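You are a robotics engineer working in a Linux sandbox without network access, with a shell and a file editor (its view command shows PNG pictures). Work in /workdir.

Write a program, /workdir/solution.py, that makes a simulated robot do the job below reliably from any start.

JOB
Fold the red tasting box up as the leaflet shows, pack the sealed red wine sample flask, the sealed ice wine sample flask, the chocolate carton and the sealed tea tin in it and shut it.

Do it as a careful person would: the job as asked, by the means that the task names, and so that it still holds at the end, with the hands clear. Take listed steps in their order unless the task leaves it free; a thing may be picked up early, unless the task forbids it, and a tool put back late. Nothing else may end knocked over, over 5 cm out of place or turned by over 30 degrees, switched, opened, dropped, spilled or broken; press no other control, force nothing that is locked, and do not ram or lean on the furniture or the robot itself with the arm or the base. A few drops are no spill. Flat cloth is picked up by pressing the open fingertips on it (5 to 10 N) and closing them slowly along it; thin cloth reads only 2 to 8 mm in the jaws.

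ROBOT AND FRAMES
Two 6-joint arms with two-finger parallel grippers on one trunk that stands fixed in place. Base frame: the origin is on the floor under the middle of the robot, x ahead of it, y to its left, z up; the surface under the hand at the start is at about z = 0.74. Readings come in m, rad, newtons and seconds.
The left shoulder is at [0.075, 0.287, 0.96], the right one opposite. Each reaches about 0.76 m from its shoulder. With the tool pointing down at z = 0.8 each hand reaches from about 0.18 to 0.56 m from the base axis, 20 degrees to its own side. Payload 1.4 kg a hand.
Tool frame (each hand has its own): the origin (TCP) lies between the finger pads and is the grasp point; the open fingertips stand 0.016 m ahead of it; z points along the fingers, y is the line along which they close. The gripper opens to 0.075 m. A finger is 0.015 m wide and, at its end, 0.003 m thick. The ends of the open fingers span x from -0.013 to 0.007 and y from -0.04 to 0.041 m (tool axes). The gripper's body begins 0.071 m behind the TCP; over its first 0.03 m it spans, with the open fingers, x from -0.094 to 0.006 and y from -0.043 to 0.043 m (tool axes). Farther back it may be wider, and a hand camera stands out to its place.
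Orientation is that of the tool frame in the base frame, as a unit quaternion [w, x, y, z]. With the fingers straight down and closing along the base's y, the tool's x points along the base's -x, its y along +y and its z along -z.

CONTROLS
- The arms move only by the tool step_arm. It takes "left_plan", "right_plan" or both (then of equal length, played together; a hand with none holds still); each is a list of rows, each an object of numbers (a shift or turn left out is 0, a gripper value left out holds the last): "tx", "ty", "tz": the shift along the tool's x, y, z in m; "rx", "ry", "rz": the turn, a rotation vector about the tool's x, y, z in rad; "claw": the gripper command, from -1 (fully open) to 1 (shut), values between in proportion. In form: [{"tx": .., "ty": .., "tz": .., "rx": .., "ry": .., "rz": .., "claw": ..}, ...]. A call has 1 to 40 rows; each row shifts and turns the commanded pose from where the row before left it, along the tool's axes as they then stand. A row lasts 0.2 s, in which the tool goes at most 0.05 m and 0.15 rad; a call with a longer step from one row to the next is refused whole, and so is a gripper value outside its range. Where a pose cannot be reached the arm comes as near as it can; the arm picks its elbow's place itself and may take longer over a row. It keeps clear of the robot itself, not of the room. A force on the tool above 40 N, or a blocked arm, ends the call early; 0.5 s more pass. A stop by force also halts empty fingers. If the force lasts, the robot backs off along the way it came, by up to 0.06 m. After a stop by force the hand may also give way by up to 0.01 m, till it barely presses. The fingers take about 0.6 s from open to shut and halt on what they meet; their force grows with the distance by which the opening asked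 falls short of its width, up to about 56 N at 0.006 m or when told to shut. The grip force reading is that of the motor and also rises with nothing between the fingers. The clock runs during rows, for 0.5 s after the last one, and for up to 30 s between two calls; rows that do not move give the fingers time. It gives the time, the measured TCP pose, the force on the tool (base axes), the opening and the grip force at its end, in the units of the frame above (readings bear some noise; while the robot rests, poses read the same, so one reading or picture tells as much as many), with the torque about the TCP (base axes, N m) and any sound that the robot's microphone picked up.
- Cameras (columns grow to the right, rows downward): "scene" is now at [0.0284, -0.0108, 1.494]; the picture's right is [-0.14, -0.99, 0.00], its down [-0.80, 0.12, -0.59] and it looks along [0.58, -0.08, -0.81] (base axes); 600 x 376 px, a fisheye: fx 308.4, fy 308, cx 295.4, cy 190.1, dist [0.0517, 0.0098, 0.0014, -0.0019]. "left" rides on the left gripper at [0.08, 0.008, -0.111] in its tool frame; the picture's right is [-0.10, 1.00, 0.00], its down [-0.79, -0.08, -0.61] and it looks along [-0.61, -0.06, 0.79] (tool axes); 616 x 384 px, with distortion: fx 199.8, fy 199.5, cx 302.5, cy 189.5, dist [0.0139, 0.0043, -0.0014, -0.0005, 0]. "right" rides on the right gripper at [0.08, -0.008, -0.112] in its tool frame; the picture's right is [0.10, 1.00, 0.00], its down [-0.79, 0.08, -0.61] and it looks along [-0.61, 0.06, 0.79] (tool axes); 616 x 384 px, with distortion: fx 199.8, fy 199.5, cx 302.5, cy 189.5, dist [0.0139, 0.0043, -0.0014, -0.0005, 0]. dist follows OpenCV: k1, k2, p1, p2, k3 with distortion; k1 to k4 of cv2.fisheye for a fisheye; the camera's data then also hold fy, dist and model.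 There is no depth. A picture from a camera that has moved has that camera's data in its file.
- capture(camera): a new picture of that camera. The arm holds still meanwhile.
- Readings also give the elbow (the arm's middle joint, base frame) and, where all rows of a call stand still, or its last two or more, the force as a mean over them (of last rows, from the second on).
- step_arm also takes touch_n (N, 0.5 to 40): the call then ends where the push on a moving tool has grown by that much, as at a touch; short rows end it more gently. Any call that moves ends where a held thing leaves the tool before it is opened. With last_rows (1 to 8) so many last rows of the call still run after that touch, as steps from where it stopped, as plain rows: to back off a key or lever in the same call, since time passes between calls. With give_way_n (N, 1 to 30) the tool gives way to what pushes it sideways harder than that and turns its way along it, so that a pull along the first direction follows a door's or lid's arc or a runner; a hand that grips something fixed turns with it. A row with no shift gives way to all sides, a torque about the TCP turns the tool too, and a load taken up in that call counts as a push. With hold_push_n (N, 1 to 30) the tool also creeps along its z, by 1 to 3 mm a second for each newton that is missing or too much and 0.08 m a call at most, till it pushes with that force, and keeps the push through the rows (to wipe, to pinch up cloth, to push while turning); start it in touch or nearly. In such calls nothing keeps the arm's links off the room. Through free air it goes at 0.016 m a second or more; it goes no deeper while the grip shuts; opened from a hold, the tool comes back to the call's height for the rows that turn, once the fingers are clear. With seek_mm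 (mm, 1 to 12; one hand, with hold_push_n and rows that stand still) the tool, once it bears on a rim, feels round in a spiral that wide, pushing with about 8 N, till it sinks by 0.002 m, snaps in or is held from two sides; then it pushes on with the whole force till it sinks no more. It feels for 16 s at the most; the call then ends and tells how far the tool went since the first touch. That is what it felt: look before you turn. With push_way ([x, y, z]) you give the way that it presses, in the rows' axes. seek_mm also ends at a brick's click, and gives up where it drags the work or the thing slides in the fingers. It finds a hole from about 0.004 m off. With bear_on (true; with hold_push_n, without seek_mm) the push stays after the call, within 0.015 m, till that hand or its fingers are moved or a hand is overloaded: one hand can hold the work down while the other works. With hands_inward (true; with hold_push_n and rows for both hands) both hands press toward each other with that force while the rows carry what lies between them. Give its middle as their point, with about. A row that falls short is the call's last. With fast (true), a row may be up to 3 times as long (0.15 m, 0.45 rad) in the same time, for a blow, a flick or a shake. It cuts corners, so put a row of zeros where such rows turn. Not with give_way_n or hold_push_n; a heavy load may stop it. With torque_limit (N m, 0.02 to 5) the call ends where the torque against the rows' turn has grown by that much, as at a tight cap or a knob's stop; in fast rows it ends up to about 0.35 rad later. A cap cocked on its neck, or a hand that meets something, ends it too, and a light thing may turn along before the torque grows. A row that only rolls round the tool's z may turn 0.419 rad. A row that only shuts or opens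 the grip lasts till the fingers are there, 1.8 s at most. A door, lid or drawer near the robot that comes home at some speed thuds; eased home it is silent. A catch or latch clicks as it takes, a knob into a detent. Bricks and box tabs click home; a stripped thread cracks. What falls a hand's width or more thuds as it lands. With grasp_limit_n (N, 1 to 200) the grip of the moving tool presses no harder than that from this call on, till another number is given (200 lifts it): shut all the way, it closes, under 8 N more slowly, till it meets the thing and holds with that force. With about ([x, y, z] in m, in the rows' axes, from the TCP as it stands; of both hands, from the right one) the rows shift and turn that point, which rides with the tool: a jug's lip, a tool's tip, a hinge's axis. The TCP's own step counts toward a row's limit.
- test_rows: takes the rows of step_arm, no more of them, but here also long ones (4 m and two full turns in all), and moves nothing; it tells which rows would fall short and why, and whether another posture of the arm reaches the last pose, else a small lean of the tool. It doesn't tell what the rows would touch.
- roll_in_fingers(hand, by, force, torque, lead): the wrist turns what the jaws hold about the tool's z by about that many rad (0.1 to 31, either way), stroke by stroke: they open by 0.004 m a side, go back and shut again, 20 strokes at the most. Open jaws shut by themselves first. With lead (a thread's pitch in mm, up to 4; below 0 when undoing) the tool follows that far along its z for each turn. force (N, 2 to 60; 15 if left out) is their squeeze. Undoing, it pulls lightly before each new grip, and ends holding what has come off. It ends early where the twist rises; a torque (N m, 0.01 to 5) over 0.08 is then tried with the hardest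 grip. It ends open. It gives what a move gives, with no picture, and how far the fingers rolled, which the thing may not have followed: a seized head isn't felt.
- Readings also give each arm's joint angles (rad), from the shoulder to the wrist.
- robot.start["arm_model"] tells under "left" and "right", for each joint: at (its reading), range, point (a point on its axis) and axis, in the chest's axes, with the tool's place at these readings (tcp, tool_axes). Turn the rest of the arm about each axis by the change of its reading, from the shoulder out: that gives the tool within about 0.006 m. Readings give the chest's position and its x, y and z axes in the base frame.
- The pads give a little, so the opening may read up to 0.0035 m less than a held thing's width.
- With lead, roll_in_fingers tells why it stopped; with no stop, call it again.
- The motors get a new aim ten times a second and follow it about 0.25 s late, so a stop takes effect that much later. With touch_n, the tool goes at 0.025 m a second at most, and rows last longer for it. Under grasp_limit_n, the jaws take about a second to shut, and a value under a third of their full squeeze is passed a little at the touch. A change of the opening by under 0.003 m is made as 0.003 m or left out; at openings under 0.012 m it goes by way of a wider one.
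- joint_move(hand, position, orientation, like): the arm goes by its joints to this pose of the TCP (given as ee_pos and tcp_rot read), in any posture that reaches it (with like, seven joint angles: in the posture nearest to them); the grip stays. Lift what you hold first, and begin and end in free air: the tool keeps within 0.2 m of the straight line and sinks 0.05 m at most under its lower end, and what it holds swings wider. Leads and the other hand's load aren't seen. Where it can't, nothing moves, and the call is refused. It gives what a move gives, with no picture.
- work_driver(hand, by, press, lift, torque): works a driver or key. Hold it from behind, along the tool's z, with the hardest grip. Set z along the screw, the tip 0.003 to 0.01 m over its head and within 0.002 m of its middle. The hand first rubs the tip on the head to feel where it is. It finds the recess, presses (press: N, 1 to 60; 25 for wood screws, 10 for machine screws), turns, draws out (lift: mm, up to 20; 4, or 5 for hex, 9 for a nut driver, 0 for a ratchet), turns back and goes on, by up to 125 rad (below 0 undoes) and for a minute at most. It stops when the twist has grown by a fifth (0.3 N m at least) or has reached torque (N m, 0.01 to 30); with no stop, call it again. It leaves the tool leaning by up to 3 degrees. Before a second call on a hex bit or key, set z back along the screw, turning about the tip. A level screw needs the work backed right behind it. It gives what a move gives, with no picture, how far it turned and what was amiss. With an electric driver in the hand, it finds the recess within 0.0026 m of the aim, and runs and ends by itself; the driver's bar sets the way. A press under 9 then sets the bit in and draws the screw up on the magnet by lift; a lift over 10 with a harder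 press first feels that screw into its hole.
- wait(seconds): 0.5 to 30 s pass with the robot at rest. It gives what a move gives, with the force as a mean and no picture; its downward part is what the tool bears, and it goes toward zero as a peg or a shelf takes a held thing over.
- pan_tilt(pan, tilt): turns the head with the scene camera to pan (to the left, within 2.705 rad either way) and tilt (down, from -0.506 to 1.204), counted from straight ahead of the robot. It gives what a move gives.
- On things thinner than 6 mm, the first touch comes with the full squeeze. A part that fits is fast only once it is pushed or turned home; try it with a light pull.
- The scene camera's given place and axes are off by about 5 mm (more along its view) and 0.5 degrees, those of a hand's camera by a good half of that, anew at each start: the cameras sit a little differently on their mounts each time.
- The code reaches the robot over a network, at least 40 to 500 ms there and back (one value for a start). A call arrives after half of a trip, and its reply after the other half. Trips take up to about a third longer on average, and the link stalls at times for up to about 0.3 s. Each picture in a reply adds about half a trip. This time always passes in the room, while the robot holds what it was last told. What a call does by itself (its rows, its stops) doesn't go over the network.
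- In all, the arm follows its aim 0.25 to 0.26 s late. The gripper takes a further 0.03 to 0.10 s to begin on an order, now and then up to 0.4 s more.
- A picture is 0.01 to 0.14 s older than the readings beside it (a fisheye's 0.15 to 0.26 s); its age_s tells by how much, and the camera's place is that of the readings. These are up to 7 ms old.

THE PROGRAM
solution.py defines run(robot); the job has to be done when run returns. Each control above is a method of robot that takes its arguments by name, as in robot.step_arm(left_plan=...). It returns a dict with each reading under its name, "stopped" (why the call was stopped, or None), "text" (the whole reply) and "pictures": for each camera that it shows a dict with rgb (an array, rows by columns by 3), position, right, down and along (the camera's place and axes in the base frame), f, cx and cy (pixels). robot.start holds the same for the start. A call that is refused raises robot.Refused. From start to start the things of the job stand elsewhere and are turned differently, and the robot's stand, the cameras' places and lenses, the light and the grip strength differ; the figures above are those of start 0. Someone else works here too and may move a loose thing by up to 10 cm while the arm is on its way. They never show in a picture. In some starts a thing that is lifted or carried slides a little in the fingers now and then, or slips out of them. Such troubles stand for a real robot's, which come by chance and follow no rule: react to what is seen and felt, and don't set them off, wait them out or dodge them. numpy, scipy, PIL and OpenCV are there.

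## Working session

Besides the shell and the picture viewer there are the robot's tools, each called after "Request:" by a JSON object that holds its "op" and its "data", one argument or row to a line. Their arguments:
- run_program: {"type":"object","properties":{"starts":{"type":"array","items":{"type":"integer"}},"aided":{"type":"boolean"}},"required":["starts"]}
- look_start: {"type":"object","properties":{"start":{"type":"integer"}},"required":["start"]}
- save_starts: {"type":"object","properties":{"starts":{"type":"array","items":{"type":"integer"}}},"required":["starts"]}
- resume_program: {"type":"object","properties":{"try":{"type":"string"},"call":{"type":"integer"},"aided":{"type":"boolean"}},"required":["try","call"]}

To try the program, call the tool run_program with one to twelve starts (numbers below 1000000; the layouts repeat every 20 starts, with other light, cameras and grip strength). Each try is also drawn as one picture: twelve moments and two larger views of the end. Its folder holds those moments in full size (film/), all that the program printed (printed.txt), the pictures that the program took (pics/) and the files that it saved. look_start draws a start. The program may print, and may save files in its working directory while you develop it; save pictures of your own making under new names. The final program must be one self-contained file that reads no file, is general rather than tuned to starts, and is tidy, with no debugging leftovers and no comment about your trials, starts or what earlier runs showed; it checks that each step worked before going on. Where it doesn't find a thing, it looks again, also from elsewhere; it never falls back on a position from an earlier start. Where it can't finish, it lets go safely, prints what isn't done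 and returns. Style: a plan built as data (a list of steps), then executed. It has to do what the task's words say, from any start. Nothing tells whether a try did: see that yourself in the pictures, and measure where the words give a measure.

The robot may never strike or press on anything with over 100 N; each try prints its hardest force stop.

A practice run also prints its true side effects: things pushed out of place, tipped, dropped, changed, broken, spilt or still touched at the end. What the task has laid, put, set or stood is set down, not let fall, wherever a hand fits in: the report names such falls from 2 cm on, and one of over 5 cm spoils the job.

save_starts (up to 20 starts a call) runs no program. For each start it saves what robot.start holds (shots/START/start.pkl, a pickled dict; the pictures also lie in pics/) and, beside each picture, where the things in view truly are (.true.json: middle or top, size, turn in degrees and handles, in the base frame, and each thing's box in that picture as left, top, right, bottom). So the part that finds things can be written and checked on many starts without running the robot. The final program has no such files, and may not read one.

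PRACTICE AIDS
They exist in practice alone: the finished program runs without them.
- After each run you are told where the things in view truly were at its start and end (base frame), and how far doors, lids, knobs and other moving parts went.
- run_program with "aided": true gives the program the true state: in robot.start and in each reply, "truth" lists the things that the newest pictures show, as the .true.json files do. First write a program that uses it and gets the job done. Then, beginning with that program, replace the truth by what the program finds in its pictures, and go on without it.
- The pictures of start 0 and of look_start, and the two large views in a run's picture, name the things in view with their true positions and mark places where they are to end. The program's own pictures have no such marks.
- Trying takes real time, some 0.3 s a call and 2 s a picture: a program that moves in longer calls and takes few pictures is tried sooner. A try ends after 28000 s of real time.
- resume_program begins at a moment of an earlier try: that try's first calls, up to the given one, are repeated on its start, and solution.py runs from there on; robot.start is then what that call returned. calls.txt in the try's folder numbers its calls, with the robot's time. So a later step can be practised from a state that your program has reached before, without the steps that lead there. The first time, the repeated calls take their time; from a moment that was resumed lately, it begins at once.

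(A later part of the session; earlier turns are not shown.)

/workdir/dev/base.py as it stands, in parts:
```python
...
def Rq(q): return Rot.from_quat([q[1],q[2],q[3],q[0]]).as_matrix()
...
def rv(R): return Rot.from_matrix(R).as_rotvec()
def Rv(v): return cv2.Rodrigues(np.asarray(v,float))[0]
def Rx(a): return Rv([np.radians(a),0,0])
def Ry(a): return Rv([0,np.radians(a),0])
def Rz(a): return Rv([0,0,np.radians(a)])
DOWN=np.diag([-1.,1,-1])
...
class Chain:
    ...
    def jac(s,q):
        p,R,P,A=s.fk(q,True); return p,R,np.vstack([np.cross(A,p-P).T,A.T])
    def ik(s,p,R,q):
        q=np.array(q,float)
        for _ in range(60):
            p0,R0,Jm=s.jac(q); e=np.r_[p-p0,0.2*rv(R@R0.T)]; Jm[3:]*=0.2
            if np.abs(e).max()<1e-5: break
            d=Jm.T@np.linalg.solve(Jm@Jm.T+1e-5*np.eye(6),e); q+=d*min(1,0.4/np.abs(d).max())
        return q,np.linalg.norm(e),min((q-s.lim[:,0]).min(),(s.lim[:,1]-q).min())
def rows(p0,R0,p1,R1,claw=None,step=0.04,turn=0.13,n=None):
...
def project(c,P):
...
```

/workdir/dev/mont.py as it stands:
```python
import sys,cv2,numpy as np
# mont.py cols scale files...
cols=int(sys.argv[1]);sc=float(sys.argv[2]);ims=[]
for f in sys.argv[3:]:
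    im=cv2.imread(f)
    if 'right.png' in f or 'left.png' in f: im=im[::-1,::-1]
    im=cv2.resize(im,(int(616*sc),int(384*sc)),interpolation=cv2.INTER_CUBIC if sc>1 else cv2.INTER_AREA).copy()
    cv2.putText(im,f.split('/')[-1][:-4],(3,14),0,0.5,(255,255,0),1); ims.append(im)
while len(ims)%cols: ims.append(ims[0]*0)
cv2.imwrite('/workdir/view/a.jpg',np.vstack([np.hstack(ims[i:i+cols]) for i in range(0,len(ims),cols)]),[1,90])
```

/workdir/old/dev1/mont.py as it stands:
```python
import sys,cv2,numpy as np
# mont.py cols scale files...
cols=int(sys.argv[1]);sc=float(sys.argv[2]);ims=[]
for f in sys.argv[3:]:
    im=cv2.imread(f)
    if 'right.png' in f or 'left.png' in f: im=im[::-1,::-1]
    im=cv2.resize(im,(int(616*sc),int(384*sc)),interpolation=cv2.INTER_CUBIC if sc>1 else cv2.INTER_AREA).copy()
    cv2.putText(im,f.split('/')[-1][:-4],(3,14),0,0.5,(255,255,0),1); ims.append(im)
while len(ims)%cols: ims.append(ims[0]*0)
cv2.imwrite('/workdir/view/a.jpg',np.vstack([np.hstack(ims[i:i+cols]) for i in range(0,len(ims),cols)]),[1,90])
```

View /workdir/view/a.jpg

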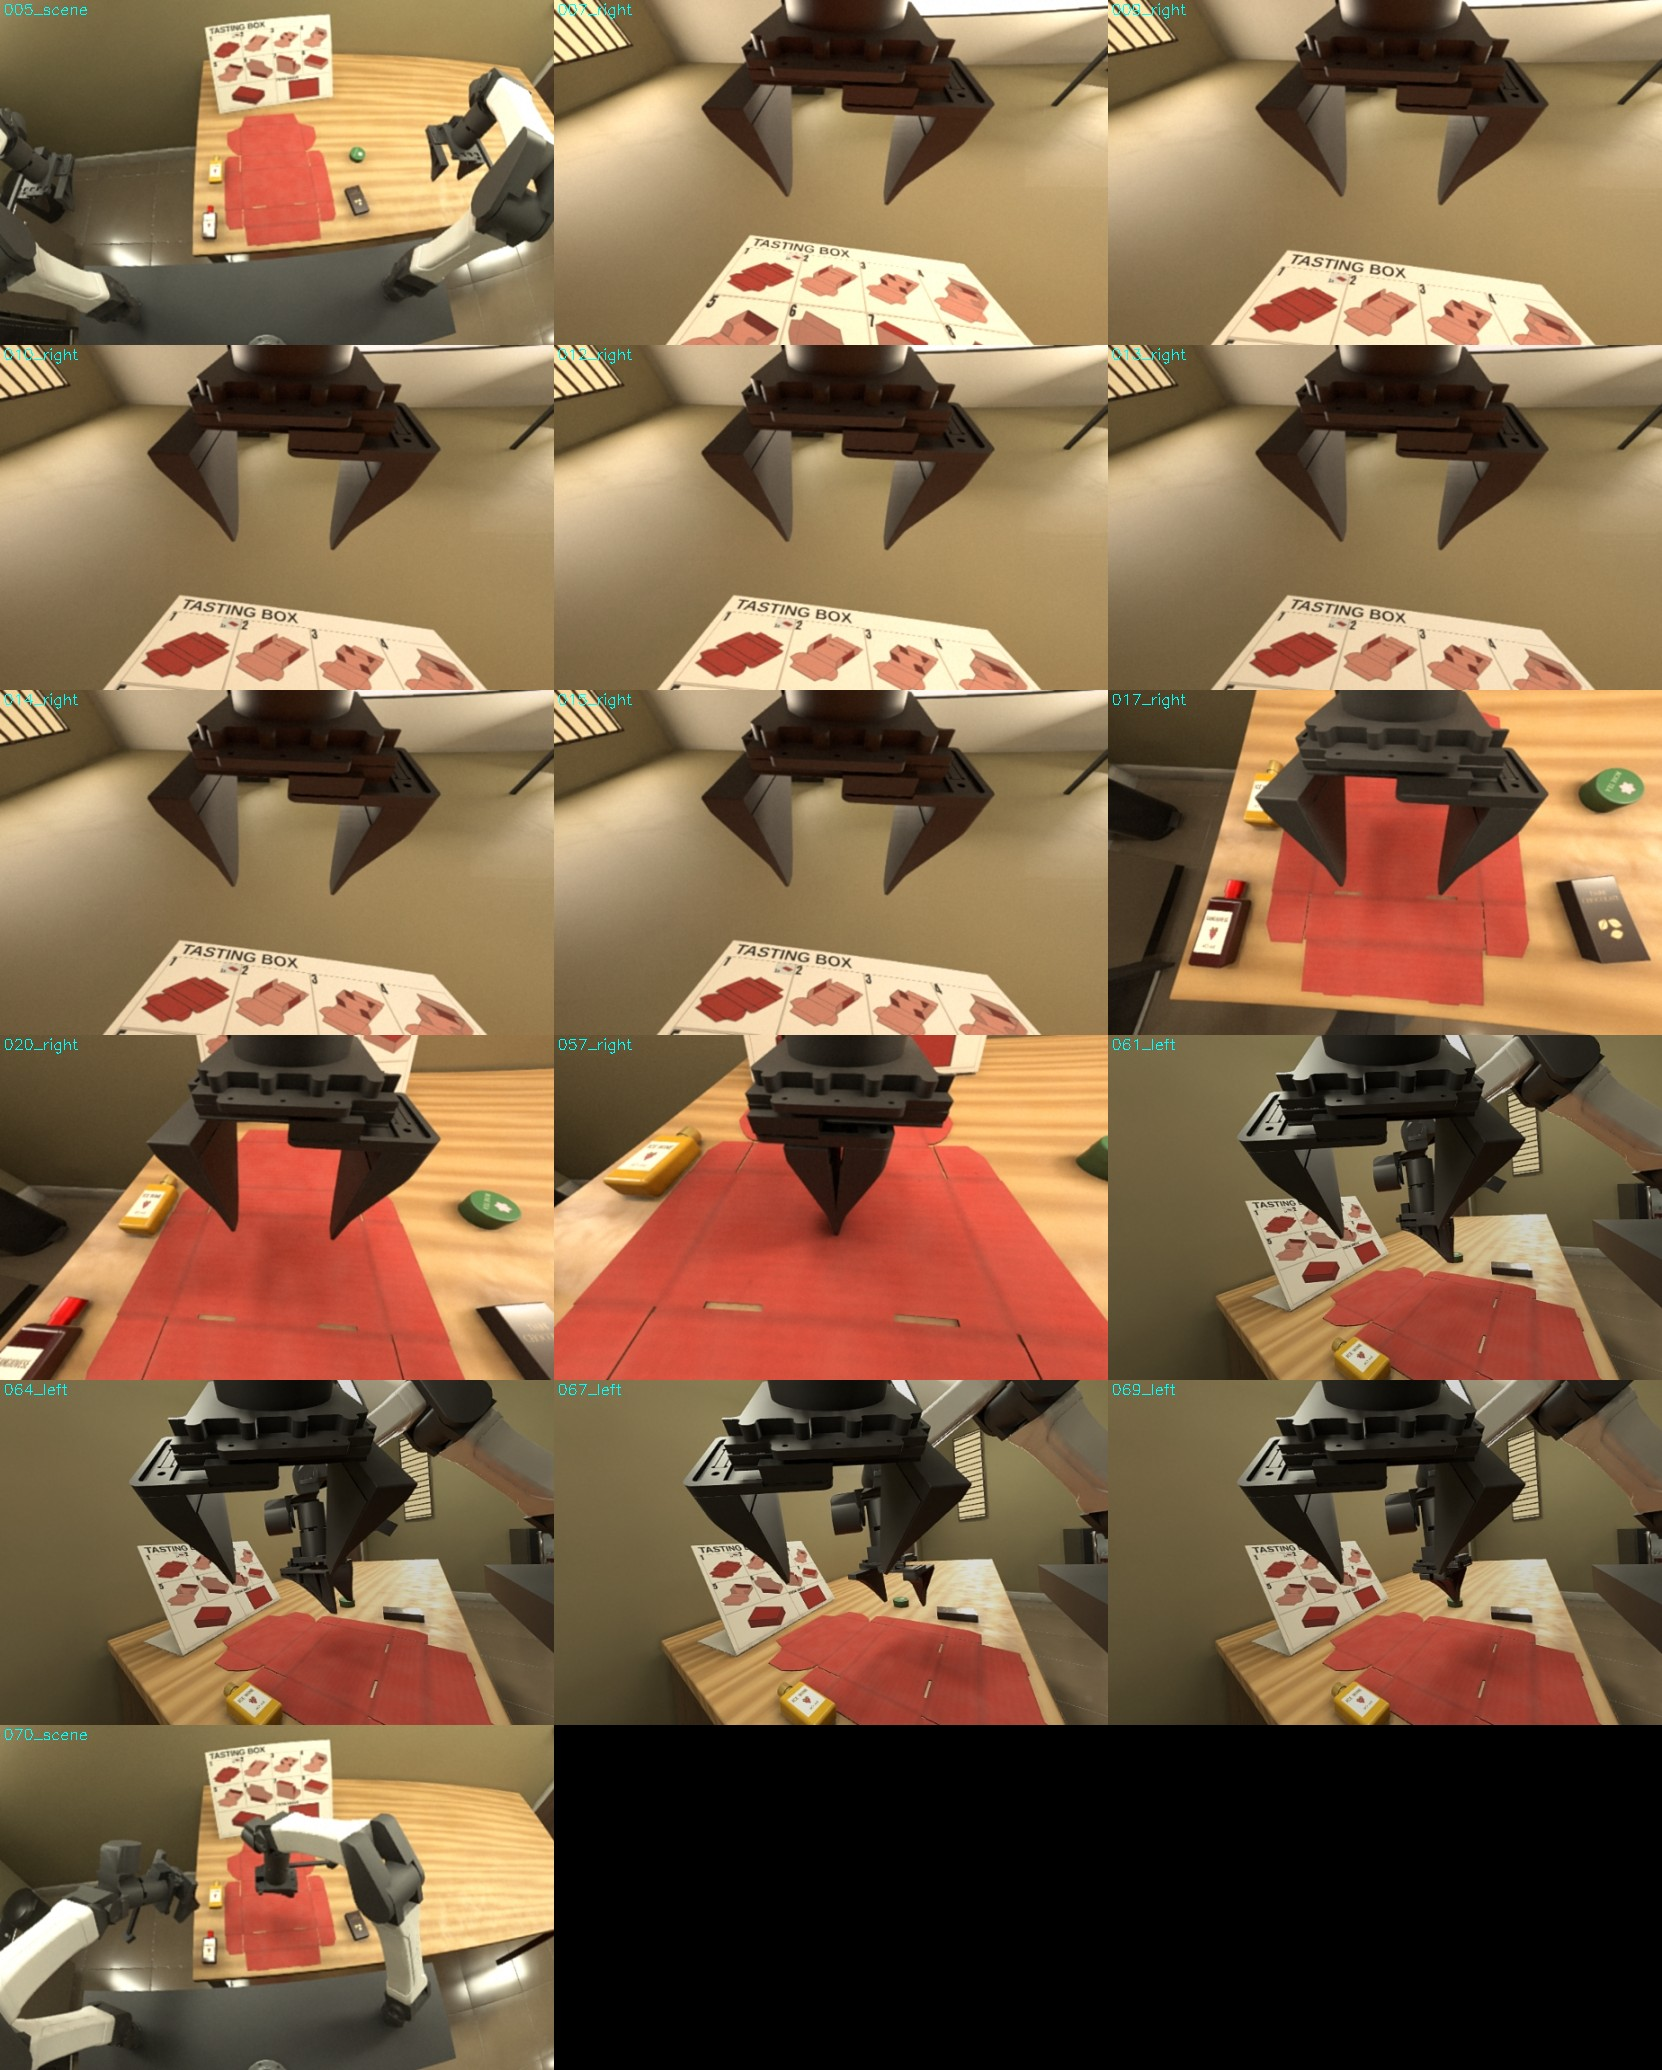

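```bash
cd /workdir
cat > dev/rect.py <<'E'
import sys; sys.path.insert(0,'/workdir/dev')
from base import *
log=pickle.load(open('/workdir/runs/004_start3/log.pkl','rb'))
P=[(i,k,c) for i,(r,_,_) in enumerate(log) for k,c in r['pictures'].items()]
print([(i,k) for i,k,c in P])
def rect(c,s=2000):
    u,v=np.meshgrid(np.arange(0.31,-0.2,-1/s),np.arange(0.18,-0.18,-1/s),indexing='ij')
    W=np.stack([u+0.403,v-0.071,u*0+0.7418],-1); m=project(c,W).astype(np.float32)
    im=cv2.remap(c['rgb'][...,::-1].copy(),m[...,0],m[...,1],cv2.INTER_CUBIC)
    for a in np.arange(-0.2,0.31,0.05):
        for b in np.arange(-0.15,0.16,0.05): cv2.drawMarker(im,(int((0.18-b)*s),int((0.31-a)*s)),(255,255,0),0,7)
    return im
cv2.imwrite('/workdir/view/a.jpg',np.hstack([rect(log[2][0]['pictures']['scene']),rect(log[5][0]['pictures']['right'])]),[1,92])
E
python3 dev/rect.py
```

```text
[(0, 'scene'), (0, 'right'), (0, 'left'), (2, 'scene'), (3, 'right'), (4, 'right'), (5, 'right'), (6, 'right'), (38, 'right'), (40, 'left'), (42, 'left'), (43, 'left'), (44, 'left'), (44, 'scene')]
```

View /workdir/view/a.jpg

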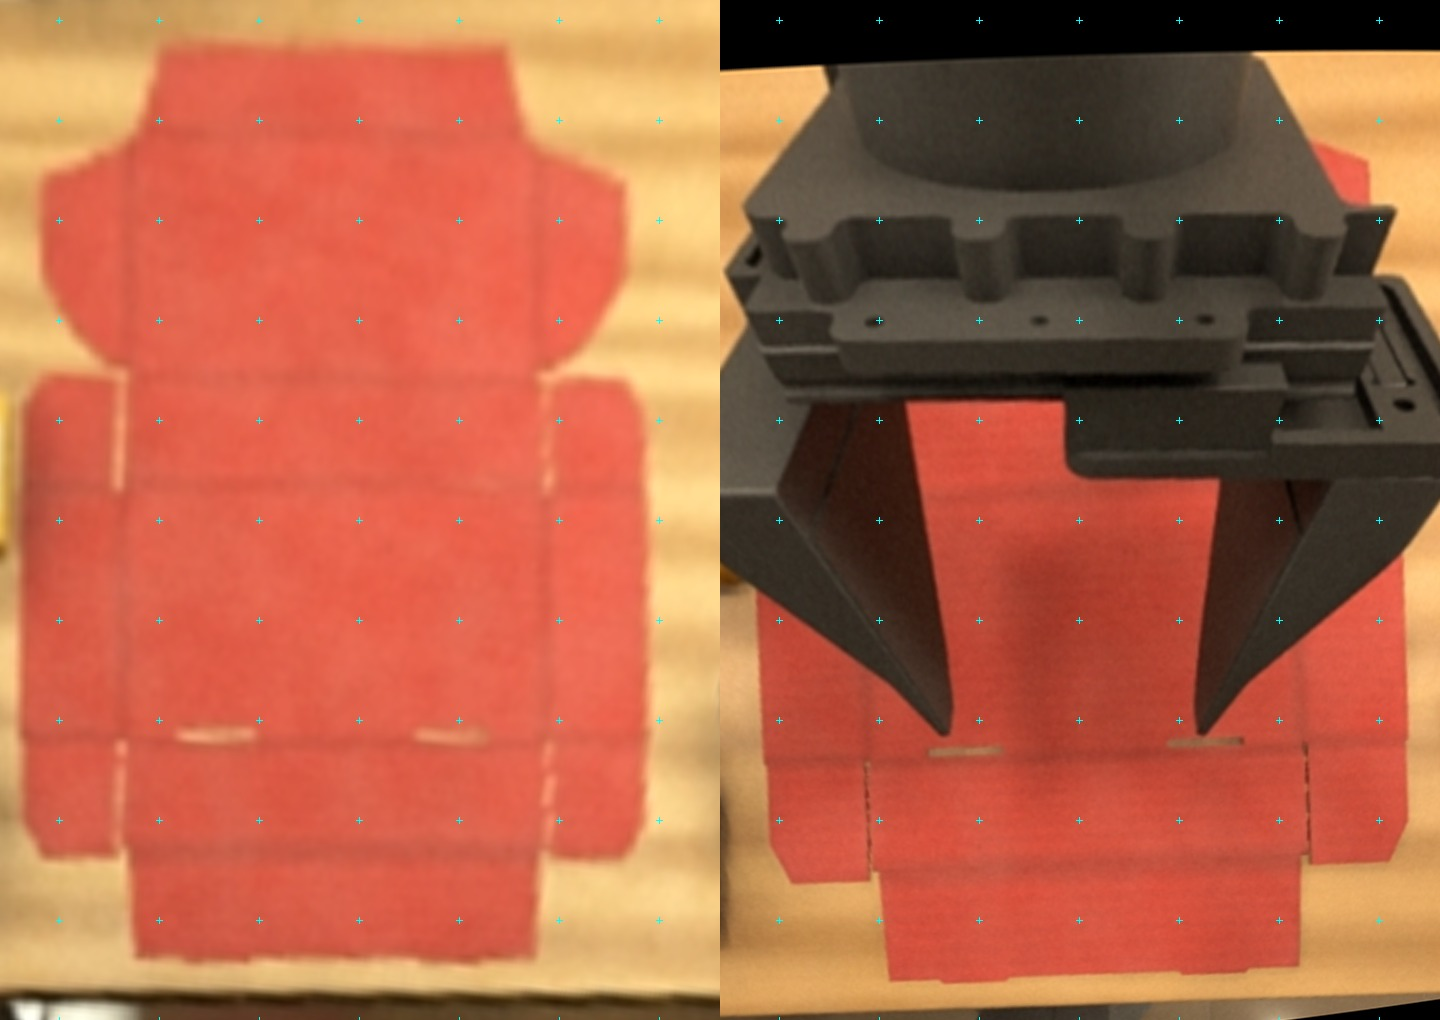

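```bash
cd /workdir && cat > dev/rig.py <<'E'
TIP=np.array([0,0,0.016])
HANDS=('left','right')
def ori(yaw=0,pitch=0,roll=0): return Rz(yaw)@Ry(pitch)@Rx(roll)@DOWN
class Unreach(Exception): pass
class Rig:
    def __init__(s,robot):
        s.robot=robot; st=robot.start; s.out=open('out.txt','w'); s.log=[]; s.npic=0
        s.last=st if 'left_ee_pos' in st else robot.wait(seconds=0.5)
        st0=dict(s.last); st0['arm_model']=st.get('arm_model') or ARM0
        s.ch={h:Chain(st0,h) for h in HANDS}
        s.cmd={h:s.read(h) for h in HANDS}; s.truth={}; s.note(st); s.calls=0
    def say(s,*a): print(*a,file=s.out,flush=True)
    def note(s,r):
        for t in r.get('truth') or []: s.truth[t['name'].replace('red tasting box','box').replace('box ','')]=t
    def read(s,h): return np.array(s.last[h+'_ee_pos']),Rq(s.last[h+'_tcp_rot'])
    def tip(s,h): p,R=s.read(h); return p+R@TIP
    def q(s,h): return np.array(s.last[h+'_joint angles'])[J]
    def go(s,step=0.03,turn=0.12,quiet=False,opts={},**paths):
        """paths: hand=[(tip,R[,width]),...] all same length"""
        paths={h:(w if isinstance(w,list) else [w]) for h,w in paths.items()}
        plan={h:[] for h in paths}; cur=dict(s.cmd); q={h:s.q(h) for h in paths}
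        for k in range(max(map(len,paths.values()))):
            W={h:w[min(k,len(w)-1)] for h,w in paths.items()}
            T={h:(np.array(w[0],float)-w[1]@TIP,w[1]) for h,w in W.items()}
            n=int(max(max(1,np.ceil(np.linalg.norm(T[h][0]-cur[h][0])/step-1e-6),np.ceil(np.linalg.norm(rv(cur[h][1].T@T[h][1]))/turn-1e-6)) for h in T))
            for h in T:
                for i in range(1,n+1):
                    q[h],e,m=s.ch[h].ik(cur[h][0]+(T[h][0]-cur[h][0])*i/n,cur[h][1]@Rv(rv(cur[h][1].T@T[h][1])*i/n),q[h])
                    if e>1e-3 or m<0.015: raise Unreach(f'{h} wp {k} {T[h][0].round(3)} q {q[h].round(2)}')
                plan[h]+=rows(*cur[h],*T[h],claw=(1-2*W[h][2]/0.075 if len(W[h])>2 else None),n=n); cur[h]=T[h]
        N=len(plan[h])
        for a in range(0,N,40):
            r=s.robot.step_arm(**{h+'_plan':plan[h][a:a+40] for h in plan},**opts); s.last=r; s.calls+=1
            extra=[(k,r[k]) for k in r if not any(x in k for x in ('allow','_ee_pos','_tcp_rot','contact_force','wrist_torque','gripper_width','finger_force','joint angles','_elbow','chest','head pan','mean force')) and k not in ('stopped','text','time','truth','pictures')]
            if r['stopped'] or extra: s.say('   !!',r['stopped'],extra)
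            if r['stopped'] or any('out of reach' in k for k in r):
                for h in plan: cur[h]=s.read(h)
                break
        s.cmd=cur
        if not quiet:
            for h in plan: s.say(f'  #{s.calls} {h} tip',(s.tip(h)*1000).round(1),'err',((s.read(h)[0]-cur[h][0])*1000).round(1),'F',r[h+'_contact_force'],'w',r[h+'_gripper_width'])
        return r
    def cap(s,c,tag=''):
        r=s.robot.capture(camera=c); s.calls+=1; s.note(r); p=r['pictures'][c]
        s.log.append(dict(cam=c,pic=p,read={k:v for k,v in s.last.items() if k not in('pictures','truth')},truth=r.get('truth'),cmd=dict(s.cmd),tag=tag))
        im=p['rgb'][...,::-1]
        cv2.imwrite(f'v{s.npic:02d}_{tag}_{c}.png',im); s.npic+=1
        return p
    def state(s,tag,c='scene'):
        s.cap(c,tag); T=s.log[-1]['truth'] or []
        ab=lambda n:''.join(w[0] for w in n.split()[3:]).upper()
        b=s.truth.get('box',{})
        s.say(f'#{s.calls} [{tag}] t={s.last["time"]}',b.get('centre'),b.get('yaw'),b.get('tilt'),' '.join(sorted(f"{ab(t['name'])}={t['now']:.0f}" for t in T if 'now' in t)))
    def save(s): pickle.dump(s.log,open('log.pkl','wb'))
def run(robot):
    g=Rig(robot)
    try: main(g)
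    except Exception:
        import traceback; g.say(traceback.format_exc())
    g.save()
E
python3 -c "
import pickle
print('ARM0=',pickle.load(open('shots/0/start.pkl','rb'))['arm_model'])" >> dev/base.py
cat > dev/e2.py <<'E'
def main(g):
    g.go(left=([0.27,0.45,0.96],DOWN),right=([0.27,-0.45,0.96],DOWN))
    g.robot.pan_tilt(pan=0,tilt=1.05); g.state('init')
    c=np.array(g.truth['box']['centre'])
    rng=np.random.default_rng(0)
    for h,sg in (('left',1),('right',-1)):
        n=0
        while n<16:
            yaw=-sg*rng.uniform(-40,130); R=Rz(-sg*40)@Ry(rng.uniform(-35,20))@Rx(rng.uniform(-25,25))@Rz(yaw+sg*40)@DOWN
            p=c+[rng.uniform(-0.08,0.14),rng.uniform(-0.05,0.16)*sg,rng.uniform(0.05,0.14)]
            try: g.go(quiet=True,**{h:(p,R,0)})
            except Unreach: continue
            g.last=g.robot.wait(seconds=0.5); g.cap(h,'cal'); n+=1
        g.go(**{h:[(p*[1,1,0]+[0,0,0.9],ori(-sg*40,-20)),([0.27,0.45*sg,0.96],DOWN)]})
    g.robot.pan_tilt(pan=0,tilt=0.9)
    for roll in (-50,-5,40,85,130):
      for w in (0.075,0):
        try: g.go(right=[([0.3,0.06,1.17],Rz(90)@Ry(-90)@Rz(roll)@DOWN,w)]*4)
        except Unreach as e: g.say(e); continue
        g.cap('scene','grip')
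E
cat dev/base.py dev/rig.py dev/e2.py > solution.py
```

```text
(no output)
```

Request:
{"op": "run_program", "data": {
  "starts": [11],
  "aided": true
}}

```text
start 11: the program ran to its end; ended at 176 s after 118 calls; force stops 0; side effects: none; picture: runs/005_start11/film.png
truly, at the start (base frame, m): red tasting box middle [0.402, 0.047, 0.741], turned -89.0 degrees; sealed red wine sample flask middle [0.308, 0.283, 0.75], turned -85.0 degrees; red tasting box inside top [0.404, 0.047, 0.742], turned -89.0 degrees; sealed ice wine sample flask middle [0.555, 0.259, 0.75], turned -101.0 degrees; chocolate carton middle [0.324, -0.217, 0.75], turned 43.0 degrees; sealed tea tin middle [0.478, -0.19, 0.751], turned 95.0 degrees; red tasting box left front ear middle [0.31, 0.178, 0.741], turned to -0.0 degrees (shut 90.0, open 0.0); red tasting box front wall middle [0.312, 0.047, 0.741], turned to -0.0 degrees (shut 90.0, open 0.0); red tasting box wall top middle [0.283, 0.046, 0.741], turned to -0.0 degrees (shut 90.0, open 0.0); red tasting box inner wall middle [0.255, 0.046, 0.741], turned to -0.0 degrees (shut 90.0, open 0.0); red tasting box left side middle [0.401, 0.179, 0.741], turned to 0.0 degrees (shut 90.0, open 0.0); red tasting box right front ear middle [0.312, -0.085, 0.741], turned to -0.0 degrees (shut 90.0, open 0.0); red tasting box right side middle [0.404, -0.085, 0.741], turned to 0.0 degrees (shut 90.0, open 0.0); red tasting box left back ear middle [0.491, 0.18, 0.741], turned to 0.0 degrees (shut 90.0, open 0.0); red tasting box back wall middle [0.493, 0.048, 0.741], turned to -0.0 degrees (shut 90.0, open 0.0); red tasting box right back ear middle [0.494, -0.084, 0.741], turned to 0.0 degrees (shut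 90.0, open 0.0)
truly, at the end (base frame, m): red tasting box middle [0.402, 0.047, 0.741], turned -89.0 degrees; sealed red wine sample flask middle [0.308, 0.283, 0.75], turned -85.0 degrees; red tasting box inside top [0.404, 0.047, 0.742], turned -89.0 degrees; sealed ice wine sample flask middle [0.555, 0.259, 0.75], turned -101.0 degrees; chocolate carton middle [0.324, -0.217, 0.75], turned 43.0 degrees; sealed tea tin middle [0.478, -0.19, 0.751], turned 95.0 degrees; red tasting box left front ear middle [0.31, 0.178, 0.741], turned to -0.0 degrees (shut 90.0, open 0.0); red tasting box left side middle [0.401, 0.179, 0.741], turned to 0.0 degrees (shut 90.0, open 0.0); red tasting box front wall middle [0.312, 0.047, 0.741], turned to -0.0 degrees (shut 90.0, open 0.0); red tasting box wall top middle [0.283, 0.046, 0.741], turned to -0.0 degrees (shut 90.0, open 0.0); red tasting box inner wall middle [0.255, 0.046, 0.741], turned to -0.0 degrees (shut 90.0, open 0.0); red tasting box left back ear middle [0.491, 0.18, 0.741], turned to 0.0 degrees (shut 90.0, open 0.0); red tasting box right front ear middle [0.312, -0.085, 0.741], turned to -0.0 degrees (shut 90.0, open 0.0)
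truly, parts that move: red tasting box left front ear turns from 90 (shut) to 0 (open) degrees: -0 at the start, -0 to -0 on the way, -0 at the end; red tasting box front wall turns from 90 (shut) to 0 (open) degrees: -0 at the start, -0 to -0 on the way, -0 at the end; red tasting box wall top turns from 90 (shut) to 0 (open) degrees: -0 at the start, -0 to -0 on the way, -0 at the end; red tasting box inner wall turns from 90 (shut) to 0 (open) degrees: -0 at the start, -0 to -0 on the way, -0 at the end; red tasting box left side turns from 90 (shut) to 0 (open) degrees: 0 at the start, 0 to 0 on the way, 0 at the end; red tasting box right front ear turns from 90 (shut) to 0 (open) degrees: -0 at the start, -0 to -0 on the way, -0 at the end; red tasting box right side turns from 90 (shut) to 0 (open) degrees: 0 at the start, 0 to 0 on the way, 0 at the end; red tasting box left back ear turns from 90 (shut) to 0 (open) degrees: 0 at the start, 0 to 0 on the way, 0 at the end
```

```bash
cd /workdir; cut -c1-200 runs/005_start11/out.txt | grep -v tip; python3 - <<'E'
import sys; sys.path.insert(0,'/workdir/dev')
from base import *
L=[l for l in pickle.load(open('runs/005_start11/log.pkl','rb')) if l['tag']=='grip']
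ims=[cv2.resize((255*(l['pic']['rgb'][70:250,210:430,::-1]/255)**0.7).astype(np.uint8),None,fx=2,fy=2,interpolation=cv2.INTER_CUBIC) for l in L]
while len(ims)%4: ims.append(ims[0]*0)
cv2.imwrite('view/a.jpg',np.vstack([np.hstack(ims[i:i+4]) for i in range(0,len(ims),4)]))
E
```

```text
#2 [init] t=3.2 [0.402, 0.047, 0.741] -89.0 0 LBE=0 LFE=-0 LS=0 RFE=-0
right wp 0 [0.3   0.044 1.17 ] q [ 0.72 -0.25  2.35 -0.52  0.72 -2.16]
right wp 0 [0.3   0.044 1.17 ] q [ 0.72 -0.25  2.35 -0.52  0.72 -2.16]
```

View /workdir/view/a.jpg

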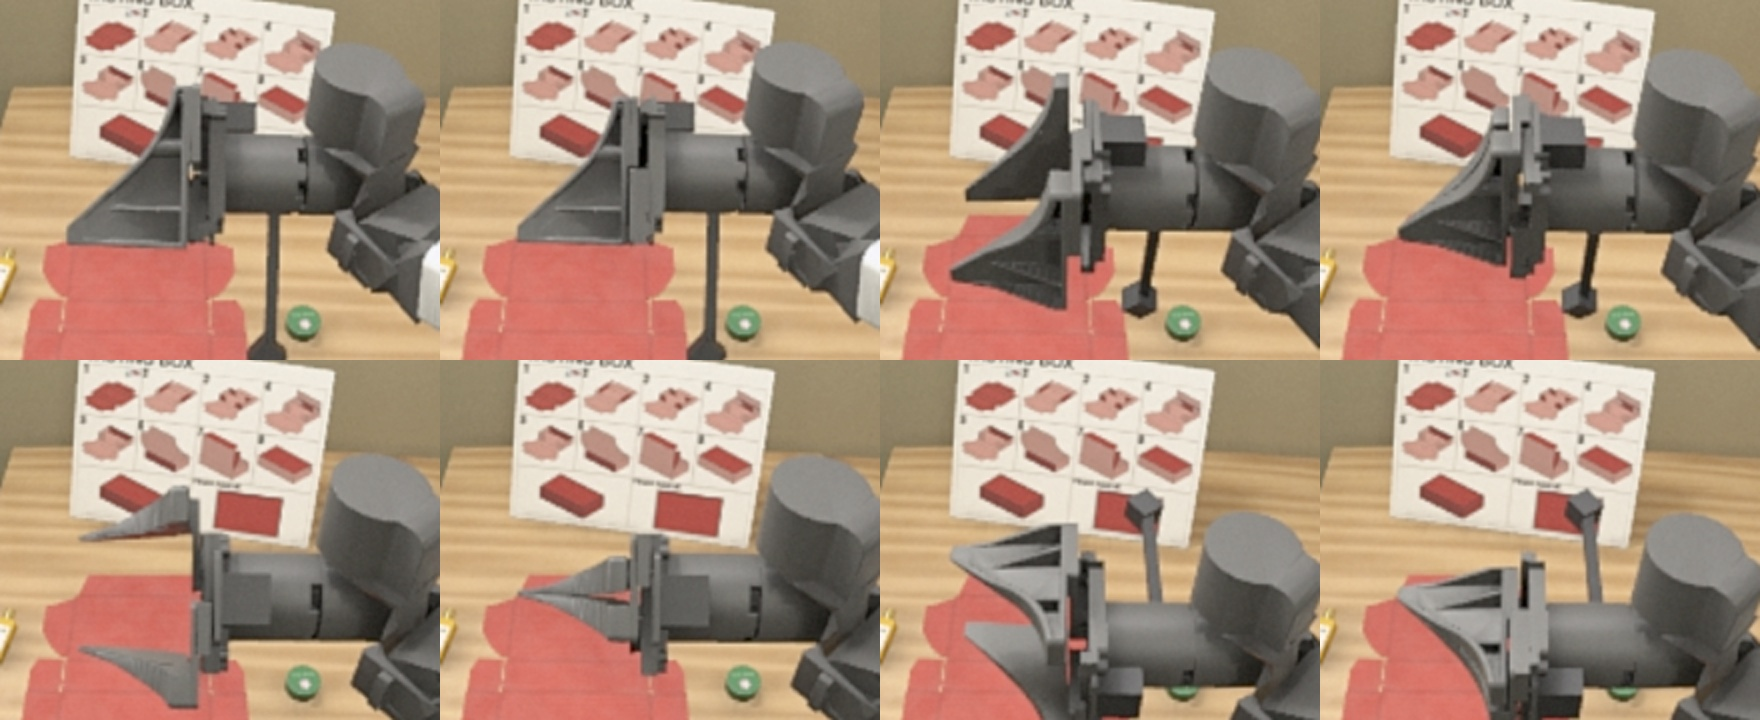

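```bash
cd /workdir
cat > dev/fit.py <<'E'
import sys; sys.path.insert(0,'/workdir/dev')
from base import *
from scipy.ndimage import map_coordinates
from scipy.optimize import least_squares
HALF=np.array([(-172,0),(-172,40),(-174,41),(-174,75),(-172,76),(-172,100),(-121,102),(-119,108),(-119,147),(-104,155),(-62,157),(62,157),(104,155),(119,147),(119,108),(121,102),(128,116),(145,131),(172,146),(216,146),(233,102),(238,96),(284,87),(284,0)],float)/1000
SKIP={1,3,6,14,20}
def samples(H,ds=0.004):
    out=[]
    for sg in (1,-1):
        for i in range(len(H)-1):
            if i in SKIP: continue
            L=np.linalg.norm(HALF[i+1]-HALF[i]); n=max(2,int(L/ds))
            for t in (np.arange(n)+0.5)/n: out.append((i,t,sg))
    return np.array(out)
S=samples(HALF)
def pts(H,S=S):
    i=S[:,0].astype(int); t=S[:,1:2]; P=H[i]*(1-t)+H[i+1]*t; D=H[i+1]-H[i]; D=D/np.linalg.norm(D,axis=1)[:,None]
    N=np.c_[-D[:,1],D[:,0]]; m=np.c_[np.ones(len(S)),S[:,2]]; z=np.zeros((len(S),1))
    return np.hstack([P*m,z]),np.hstack([D*m,z]),np.hstack([N*m,z])
def moved(c,x):
    R=Rv(x[3:]); d=dict(c); d['position']=c['position']+x[:3]
    for k in ('right','down','along'): d[k]=R@c[k]
    return d
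TH=0.0016
def world(c,B,H,S=S):
    P,D,N=pts(H,S); R=Rz(B[2]); P=P@R.T+[B[0],B[1],0.74]; D=D@R.T; N=N@R.T
    P[:,2]+=TH*(np.einsum('ij,ij->i',c['position']-P,N)<0)
    return P,D,N
def search(c,P,D,N,rad):
    im=c['rgb'].astype(np.float32); h,w=im.shape[:2]
    a=project(c,P); t=project(c,P+D*1e-3)-a; n=np.c_[-t[:,1],t[:,0]]; n/=np.linalg.norm(n,axis=1)[:,None]+1e-12
    n*=np.sign(np.einsum('ij,ij->i',project(c,P+N*1e-3)-a,n))[:,None]
    ok=(a[:,0]>4)&(a[:,0]<w-5)&(a[:,1]>4)&(a[:,1]<h-5)&((P-c['position'])@c['along']>0.03)
    s=np.arange(-rad-2.5,rad+2.51,0.5); X=a[:,None]+s[None,:,None]*n[:,None]; X=np.clip(X,-10,1000).astype(np.float32)
    V=cv2.remap(im,X[...,0],X[...,1],cv2.INTER_LINEAR); r,g=V[...,0],V[...,1]
    red=(g<0.52*r)&(r>70); wood=(g>0.58*r)&(r>110)&(V[...,2]<0.85*r)
    grad=g[:,6:-4]-g[:,4:-6]; sc=np.where(red[:,:-10]&wood[:,10:],grad,0)
    k=sc.argmax(1); ii=np.arange(len(k)); ok&=sc[ii,k]>8
    idx=np.clip(k[:,None]+np.arange(-3,4),0,grad.shape[1]-1); wgt=np.maximum(grad[ii[:,None],idx],0)+1e-6
    off=(s[5:-5][idx]*wgt).sum(1)/wgt.sum(1)
    return ok,a+off[:,None]*n,n
def fitcam(c,B,H=HALF):
    x=np.zeros(6)
    for rad in (25,12,6,3,3):
        P,D,N=world(c,B,H); ok,m,n=search(moved(c,x),P,D,N,rad)
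        f=lambda x:np.r_[np.einsum('ij,ij->i',project(moved(c,x),P[ok])-m[ok],n[ok]),x[:3]/0.05,x[3:]/0.3]
        r=least_squares(f,x,loss='cauchy',f_scale=max(0.4,rad/8),x_scale=[.01]*3+[.05]*3); x=r.x
    return x,ok,m,n,np.median(np.abs(r.fun)),np.sqrt(np.diag(np.linalg.inv(r.jac.T@r.jac)))*0.3
def boxpose(T):
    T={t['name']:t for t in T}; b=T['red tasting box']; return [b['centre'][0],b['centre'][1],b['yaw']+90]
if __name__=='__main__':
    L=[l for l in pickle.load(open(sys.argv[1]+'/log.pkl','rb')) if l['tag'] in('cal','init')]
    B=[0.4024,0.0472,0.6]; H=HALF.copy()
    for it in range(2):
        F=[fitcam(l['pic'],B,H) for l in L]
        use=[i for i,f in enumerate(F) if f[1].sum()>60 and f[4]<0.5]
        def res(z):
            Hh=z[:H.size].reshape(-1,2)/1000; o=[(Hh-HALF).ravel()*300,[Hh[0,1]*1e5,Hh[-1,1]*1e5]]
            for j,i in enumerate(use):
                x,ok,m,n=F[i][:4]; c=L[i]['pic']
                o.append(np.einsum('ij,ij->i',project(moved(c,z[H.size+6*j:][:6]/1000),world(c,B,Hh,S[ok])[0])-m[ok],n[ok]))
            return np.concatenate(o)
        r=least_squares(res,np.r_[H.ravel(),np.concatenate([F[i][0] for i in use])]*1000,loss='cauchy',f_scale=0.4,max_nfev=8)
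        H=r.x[:H.size].reshape(-1,2)/1000
    print((H*1000).round(1).tolist())
    for l in L:
        x,ok,m,n,e,sd=fitcam(l['pic'],B,H); h=l['cam']
        if h=='scene': print(x,e); continue
        p=np.array(l['read'][h+'_ee_pos']); R=Rq(l['read'][h+'_tcp_rot']); cp=l['pic']['position']
        dp=cp+x[:3]+Rv(x[3:])@(p-cp)-p
        print(h[0],ok.sum(),round(e,2),'q',np.array(l['read'][h+'_joint angles'])[J].round(2),'dp',(dp*1000).round(1),'dR',np.degrees(x[3:]).round(1),'tool',np.degrees(R.T@x[3:]).round(1),'sd',(sd[:3].max()*1000).round(1))
E
time python3 dev/fit.py runs/005_start11
```

```text
[[-171.5, 0.0], [-171.6, 40.0], [-173.5, 41.0], [-173.5, 75.0], [-171.6, 76.0], [-171.5, 100.8], [-121.0, 103.6], [-121.7, 107.9], [-121.8, 146.3], [-102.0, 156.2], [-38.5, 157.7], [39.6, 157.7], [99.8, 156.0], [119.4, 146.1], [119.2, 108.0], [120.9, 102.0], [127.3, 118.2], [142.7, 132.1], [170.2, 147.1], [216.3, 147.0], [234.1, 102.3], [238.2, 98.1], [283.2, 86.0], [283.3, -0.0]]
[-0.00156369 -0.00471173  0.00420772 -0.00392938  0.00033289  0.0147599 ] 0.1055101234304414
l 333 0.09 q [ 0.26  0.1   2.1   0.79  1.06 -0.96] dp [-1.4 -5.   4.7] dR [-2.1 -1.9  3.6] tool [-2.6 -3.1 -2.2] sd 0.2
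l 284 0.08 q [ 0.6  -0.07  2.61  0.    1.72 -1.23] dp [-6.8 -6.6  6.1] dR [-4.8 -1.9  2.6] tool [-3.1 -2.1 -4.4] sd 0.2
l 251 0.06 q [0.26 0.46 1.8  0.88 1.12 0.02] dp [ 1.3 -5.7  1.9] dR [-1.6 -2.3  3.7] tool [ 1.  -4.  -2.2] sd 0.2
l 163 0.06 q [ 0.5   0.8   1.26  0.76  1.95 -0.62] dp [-3.3 -4.6  0.3] dR [-4.4 -3.4  3.3] tool [-1.1 -3.3 -5.5] sd 0.4
l 227 0.05 q [ 0.36  0.8   1.27  0.95  1.2  -1.  ] dp [-2.9 -5.5  3.3] dR [-2.2 -1.9  3.7] tool [-2.7 -2.8 -2.7] sd 0.2
l 207 0.05 q [ 0.68  0.94  1.14  1.28  1.95 -0.07] dp [-3.1 -8.2 -8.6] dR [-3.5 -4.   4.5] tool [ 1.  -3.4 -6. ] sd 0.2
l 175 0.04 q [ 0.5   0.97  0.84  1.06  1.43 -0.55] dp [-3.1 -6.   2.3] dR [-3.3 -1.8  3.4] tool [-1.1 -3.7 -3.3] sd 0.4
l 117 0.08 q [0.43 0.62 1.72 0.92 1.86 0.86] dp [ 3.1 -6.8 -2.3] dR [-2.8 -4.3  4.1] tool [ 3.6 -1.6 -5.3] sd 0.4
l 182 0.06 q [0.46 0.77 1.47 0.46 1.43 0.19] dp [ 0.4 -4.7  7. ] dR [-3.4 -2.   3.3] tool [ 1.2 -3.6 -3.4] sd 0.4
l 218 0.06 q [ 0.39  0.66  1.46  0.73  1.1  -0.13] dp [-1.  -5.7  5.3] dR [-2.5 -1.5  3.1] tool [ 0.3 -3.7 -2.1] sd 0.3
l 255 0.06 q [0.44 0.73 1.28 1.44 1.52 0.56] dp [ 2.5 -6.7 -6.6] dR [-1.7 -3.9  4.7] tool [ 3.4 -3.1 -4.3] sd 0.4
l 233 0.05 q [ 0.68  0.47  1.73  0.77  1.8  -1.44] dp [-7.4 -7.  -0. ] dR [-4.1 -2.2  3.6] tool [-3.1 -1.6 -4.7] sd 0.2
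l 137 0.06 q [0.46 0.48 1.96 0.78 1.69 1.03] dp [ 3.5 -6.5  0.1] dR [-2.6 -3.6  4.2] tool [ 3.8 -1.1 -4.7] sd 0.3
l 262 0.08 q [ 0.75  0.37  2.22  0.46  1.95 -0.79] dp [-6.  -7.9 -2.7] dR [-4.4 -2.6  3.9] tool [-1.4 -2.9 -5.6] sd 0.2
l 188 0.06 q [0.7  0.78 1.37 0.8  1.98 0.37] dp [-1.5 -9.1 -0.5] dR [-4.4 -2.9  3.4] tool [ 1.9 -2.7 -5.3] sd 0.3
l 215 0.05 q [ 0.42  0.24  2.11  0.51  1.15 -1.52] dp [-4.9 -5.   6.5] dR [-2.7 -1.3  3.2] tool [-3.5 -1.1 -2.3] sd 0.4
r 279 0.07 q [ 0.74  0.65  1.46  0.96  1.76 -0.96] dp [ 3.4 -1.3  0.3] dR [-2.1 -0.9  1.1] tool [ 0.8  1.9 -1.4] sd 0.2
r 235 0.08 q [ 0.58  0.59  1.75  0.56  1.5  -1.56] dp [ 1.9  0.3 -1.2] dR [-2.2 -0.7  1.1] tool [-0.7  1.9 -1.5] sd 0.1
r 204 0.06 q [0.75 0.86 1.04 0.99 1.95 1.41] dp [ 0.9 -2.9 -3.9] dR [-2.6 -0.9  0.8] tool [ 0.9 -2.1 -1.7] sd 0.5
r 163 0.09 q [ 0.84  0.31  2.15  0.16  1.32 -1.27] dp [ 4.9 -2.5 -4. ] dR [-2.2 -1.4  0.3] tool [-0.4  2.3 -1.3] sd 0.4
r 283 0.08 q [ 0.75  0.7   1.67  0.42  1.9  -1.12] dp [ 1.7  0.2 -0.1] dR [-2.3 -0.8  1. ] tool [ 0.5  1.7 -2. ] sd 0.1
r 157 0.06 q [ 0.67  0.85  1.12  0.66  1.14 -0.2 ] dp [ 0.1 -0.6 -7.1] dR [-2.3 -1.3  0.3] tool [ 1.9  1.4 -1.3] sd 0.7
r 160 0.07 q [ 0.88  0.64  1.67  0.83  1.74 -1.31] dp [ 5.  -1.7 -0.3] dR [-2.  -1.2  1.2] tool [-0.   2.3 -1.4] sd 0.3
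r 258 0.07 q [ 0.67  0.71  1.33  1.1   1.18 -0.36] dp [ 2.  -2.3 -4.3] dR [-2.  -1.4  1.4] tool [ 2.   1.5 -1.3] sd 0.2
r 292 0.1 q [ 0.39  0.88  1.18  1.04  1.19 -1.53] dp [ 1.1  0.4 -2.4] dR [-1.9 -0.5  1.4] tool [-0.7  2.  -1.2] sd 0.1
r 152 0.09 q [0.4  0.76 1.61 0.34 1.11 0.89] dp [ 1.9 -1.4 -7.4] dR [-2.4 -0.7  0.4] tool [ 2.  -1.  -1.1] sd 0.3
r 265 0.06 q [ 0.65  0.65  1.38  0.82  1.37 -0.65] dp [ 2.5 -2.9 -3.6] dR [-2.2 -1.   0.7] tool [ 1.2  1.8 -1.2] sd 0.2
r 160 0.08 q [ 0.65  0.8   1.37  1.1   1.59 -1.59] dp [ 5.  -0.6 -0.1] dR [-1.7 -0.9  1.4] tool [-0.3  2.  -1.2] sd 0.3
r 235 0.08 q [ 0.58  0.94  1.09  1.3   1.34 -0.84] dp [ 3.4 -0.7 -2.2] dR [-1.7 -1.2  1.8] tool [ 1.4  1.9 -1.4] sd 0.1
r 232 0.08 q [0.78 0.68 1.62 0.64 1.55 0.39] dp [ 3.2 -4.2 -3.9] dR [-2.4 -1.3  0.9] tool [ 2.5 -0.2 -1.4] sd 0.2
r 206 0.07 q [ 0.65  1.14  0.47  1.39  1.25 -1.37] dp [-0.3 -1.2 -4.1] dR [-2.  -1.   1.1] tool [-0.4  2.2 -1.2] sd 0.4
r 276 0.09 q [ 0.92  0.36  2.02  0.27  1.77 -0.12] dp [ 4.  -3.8 -2.4] dR [-2.3 -1.4  0.5] tool [ 1.9  0.8 -1.8] sd 0.2
real	0m18.774s
user	0m21.442s
sys	0m0.325s
```

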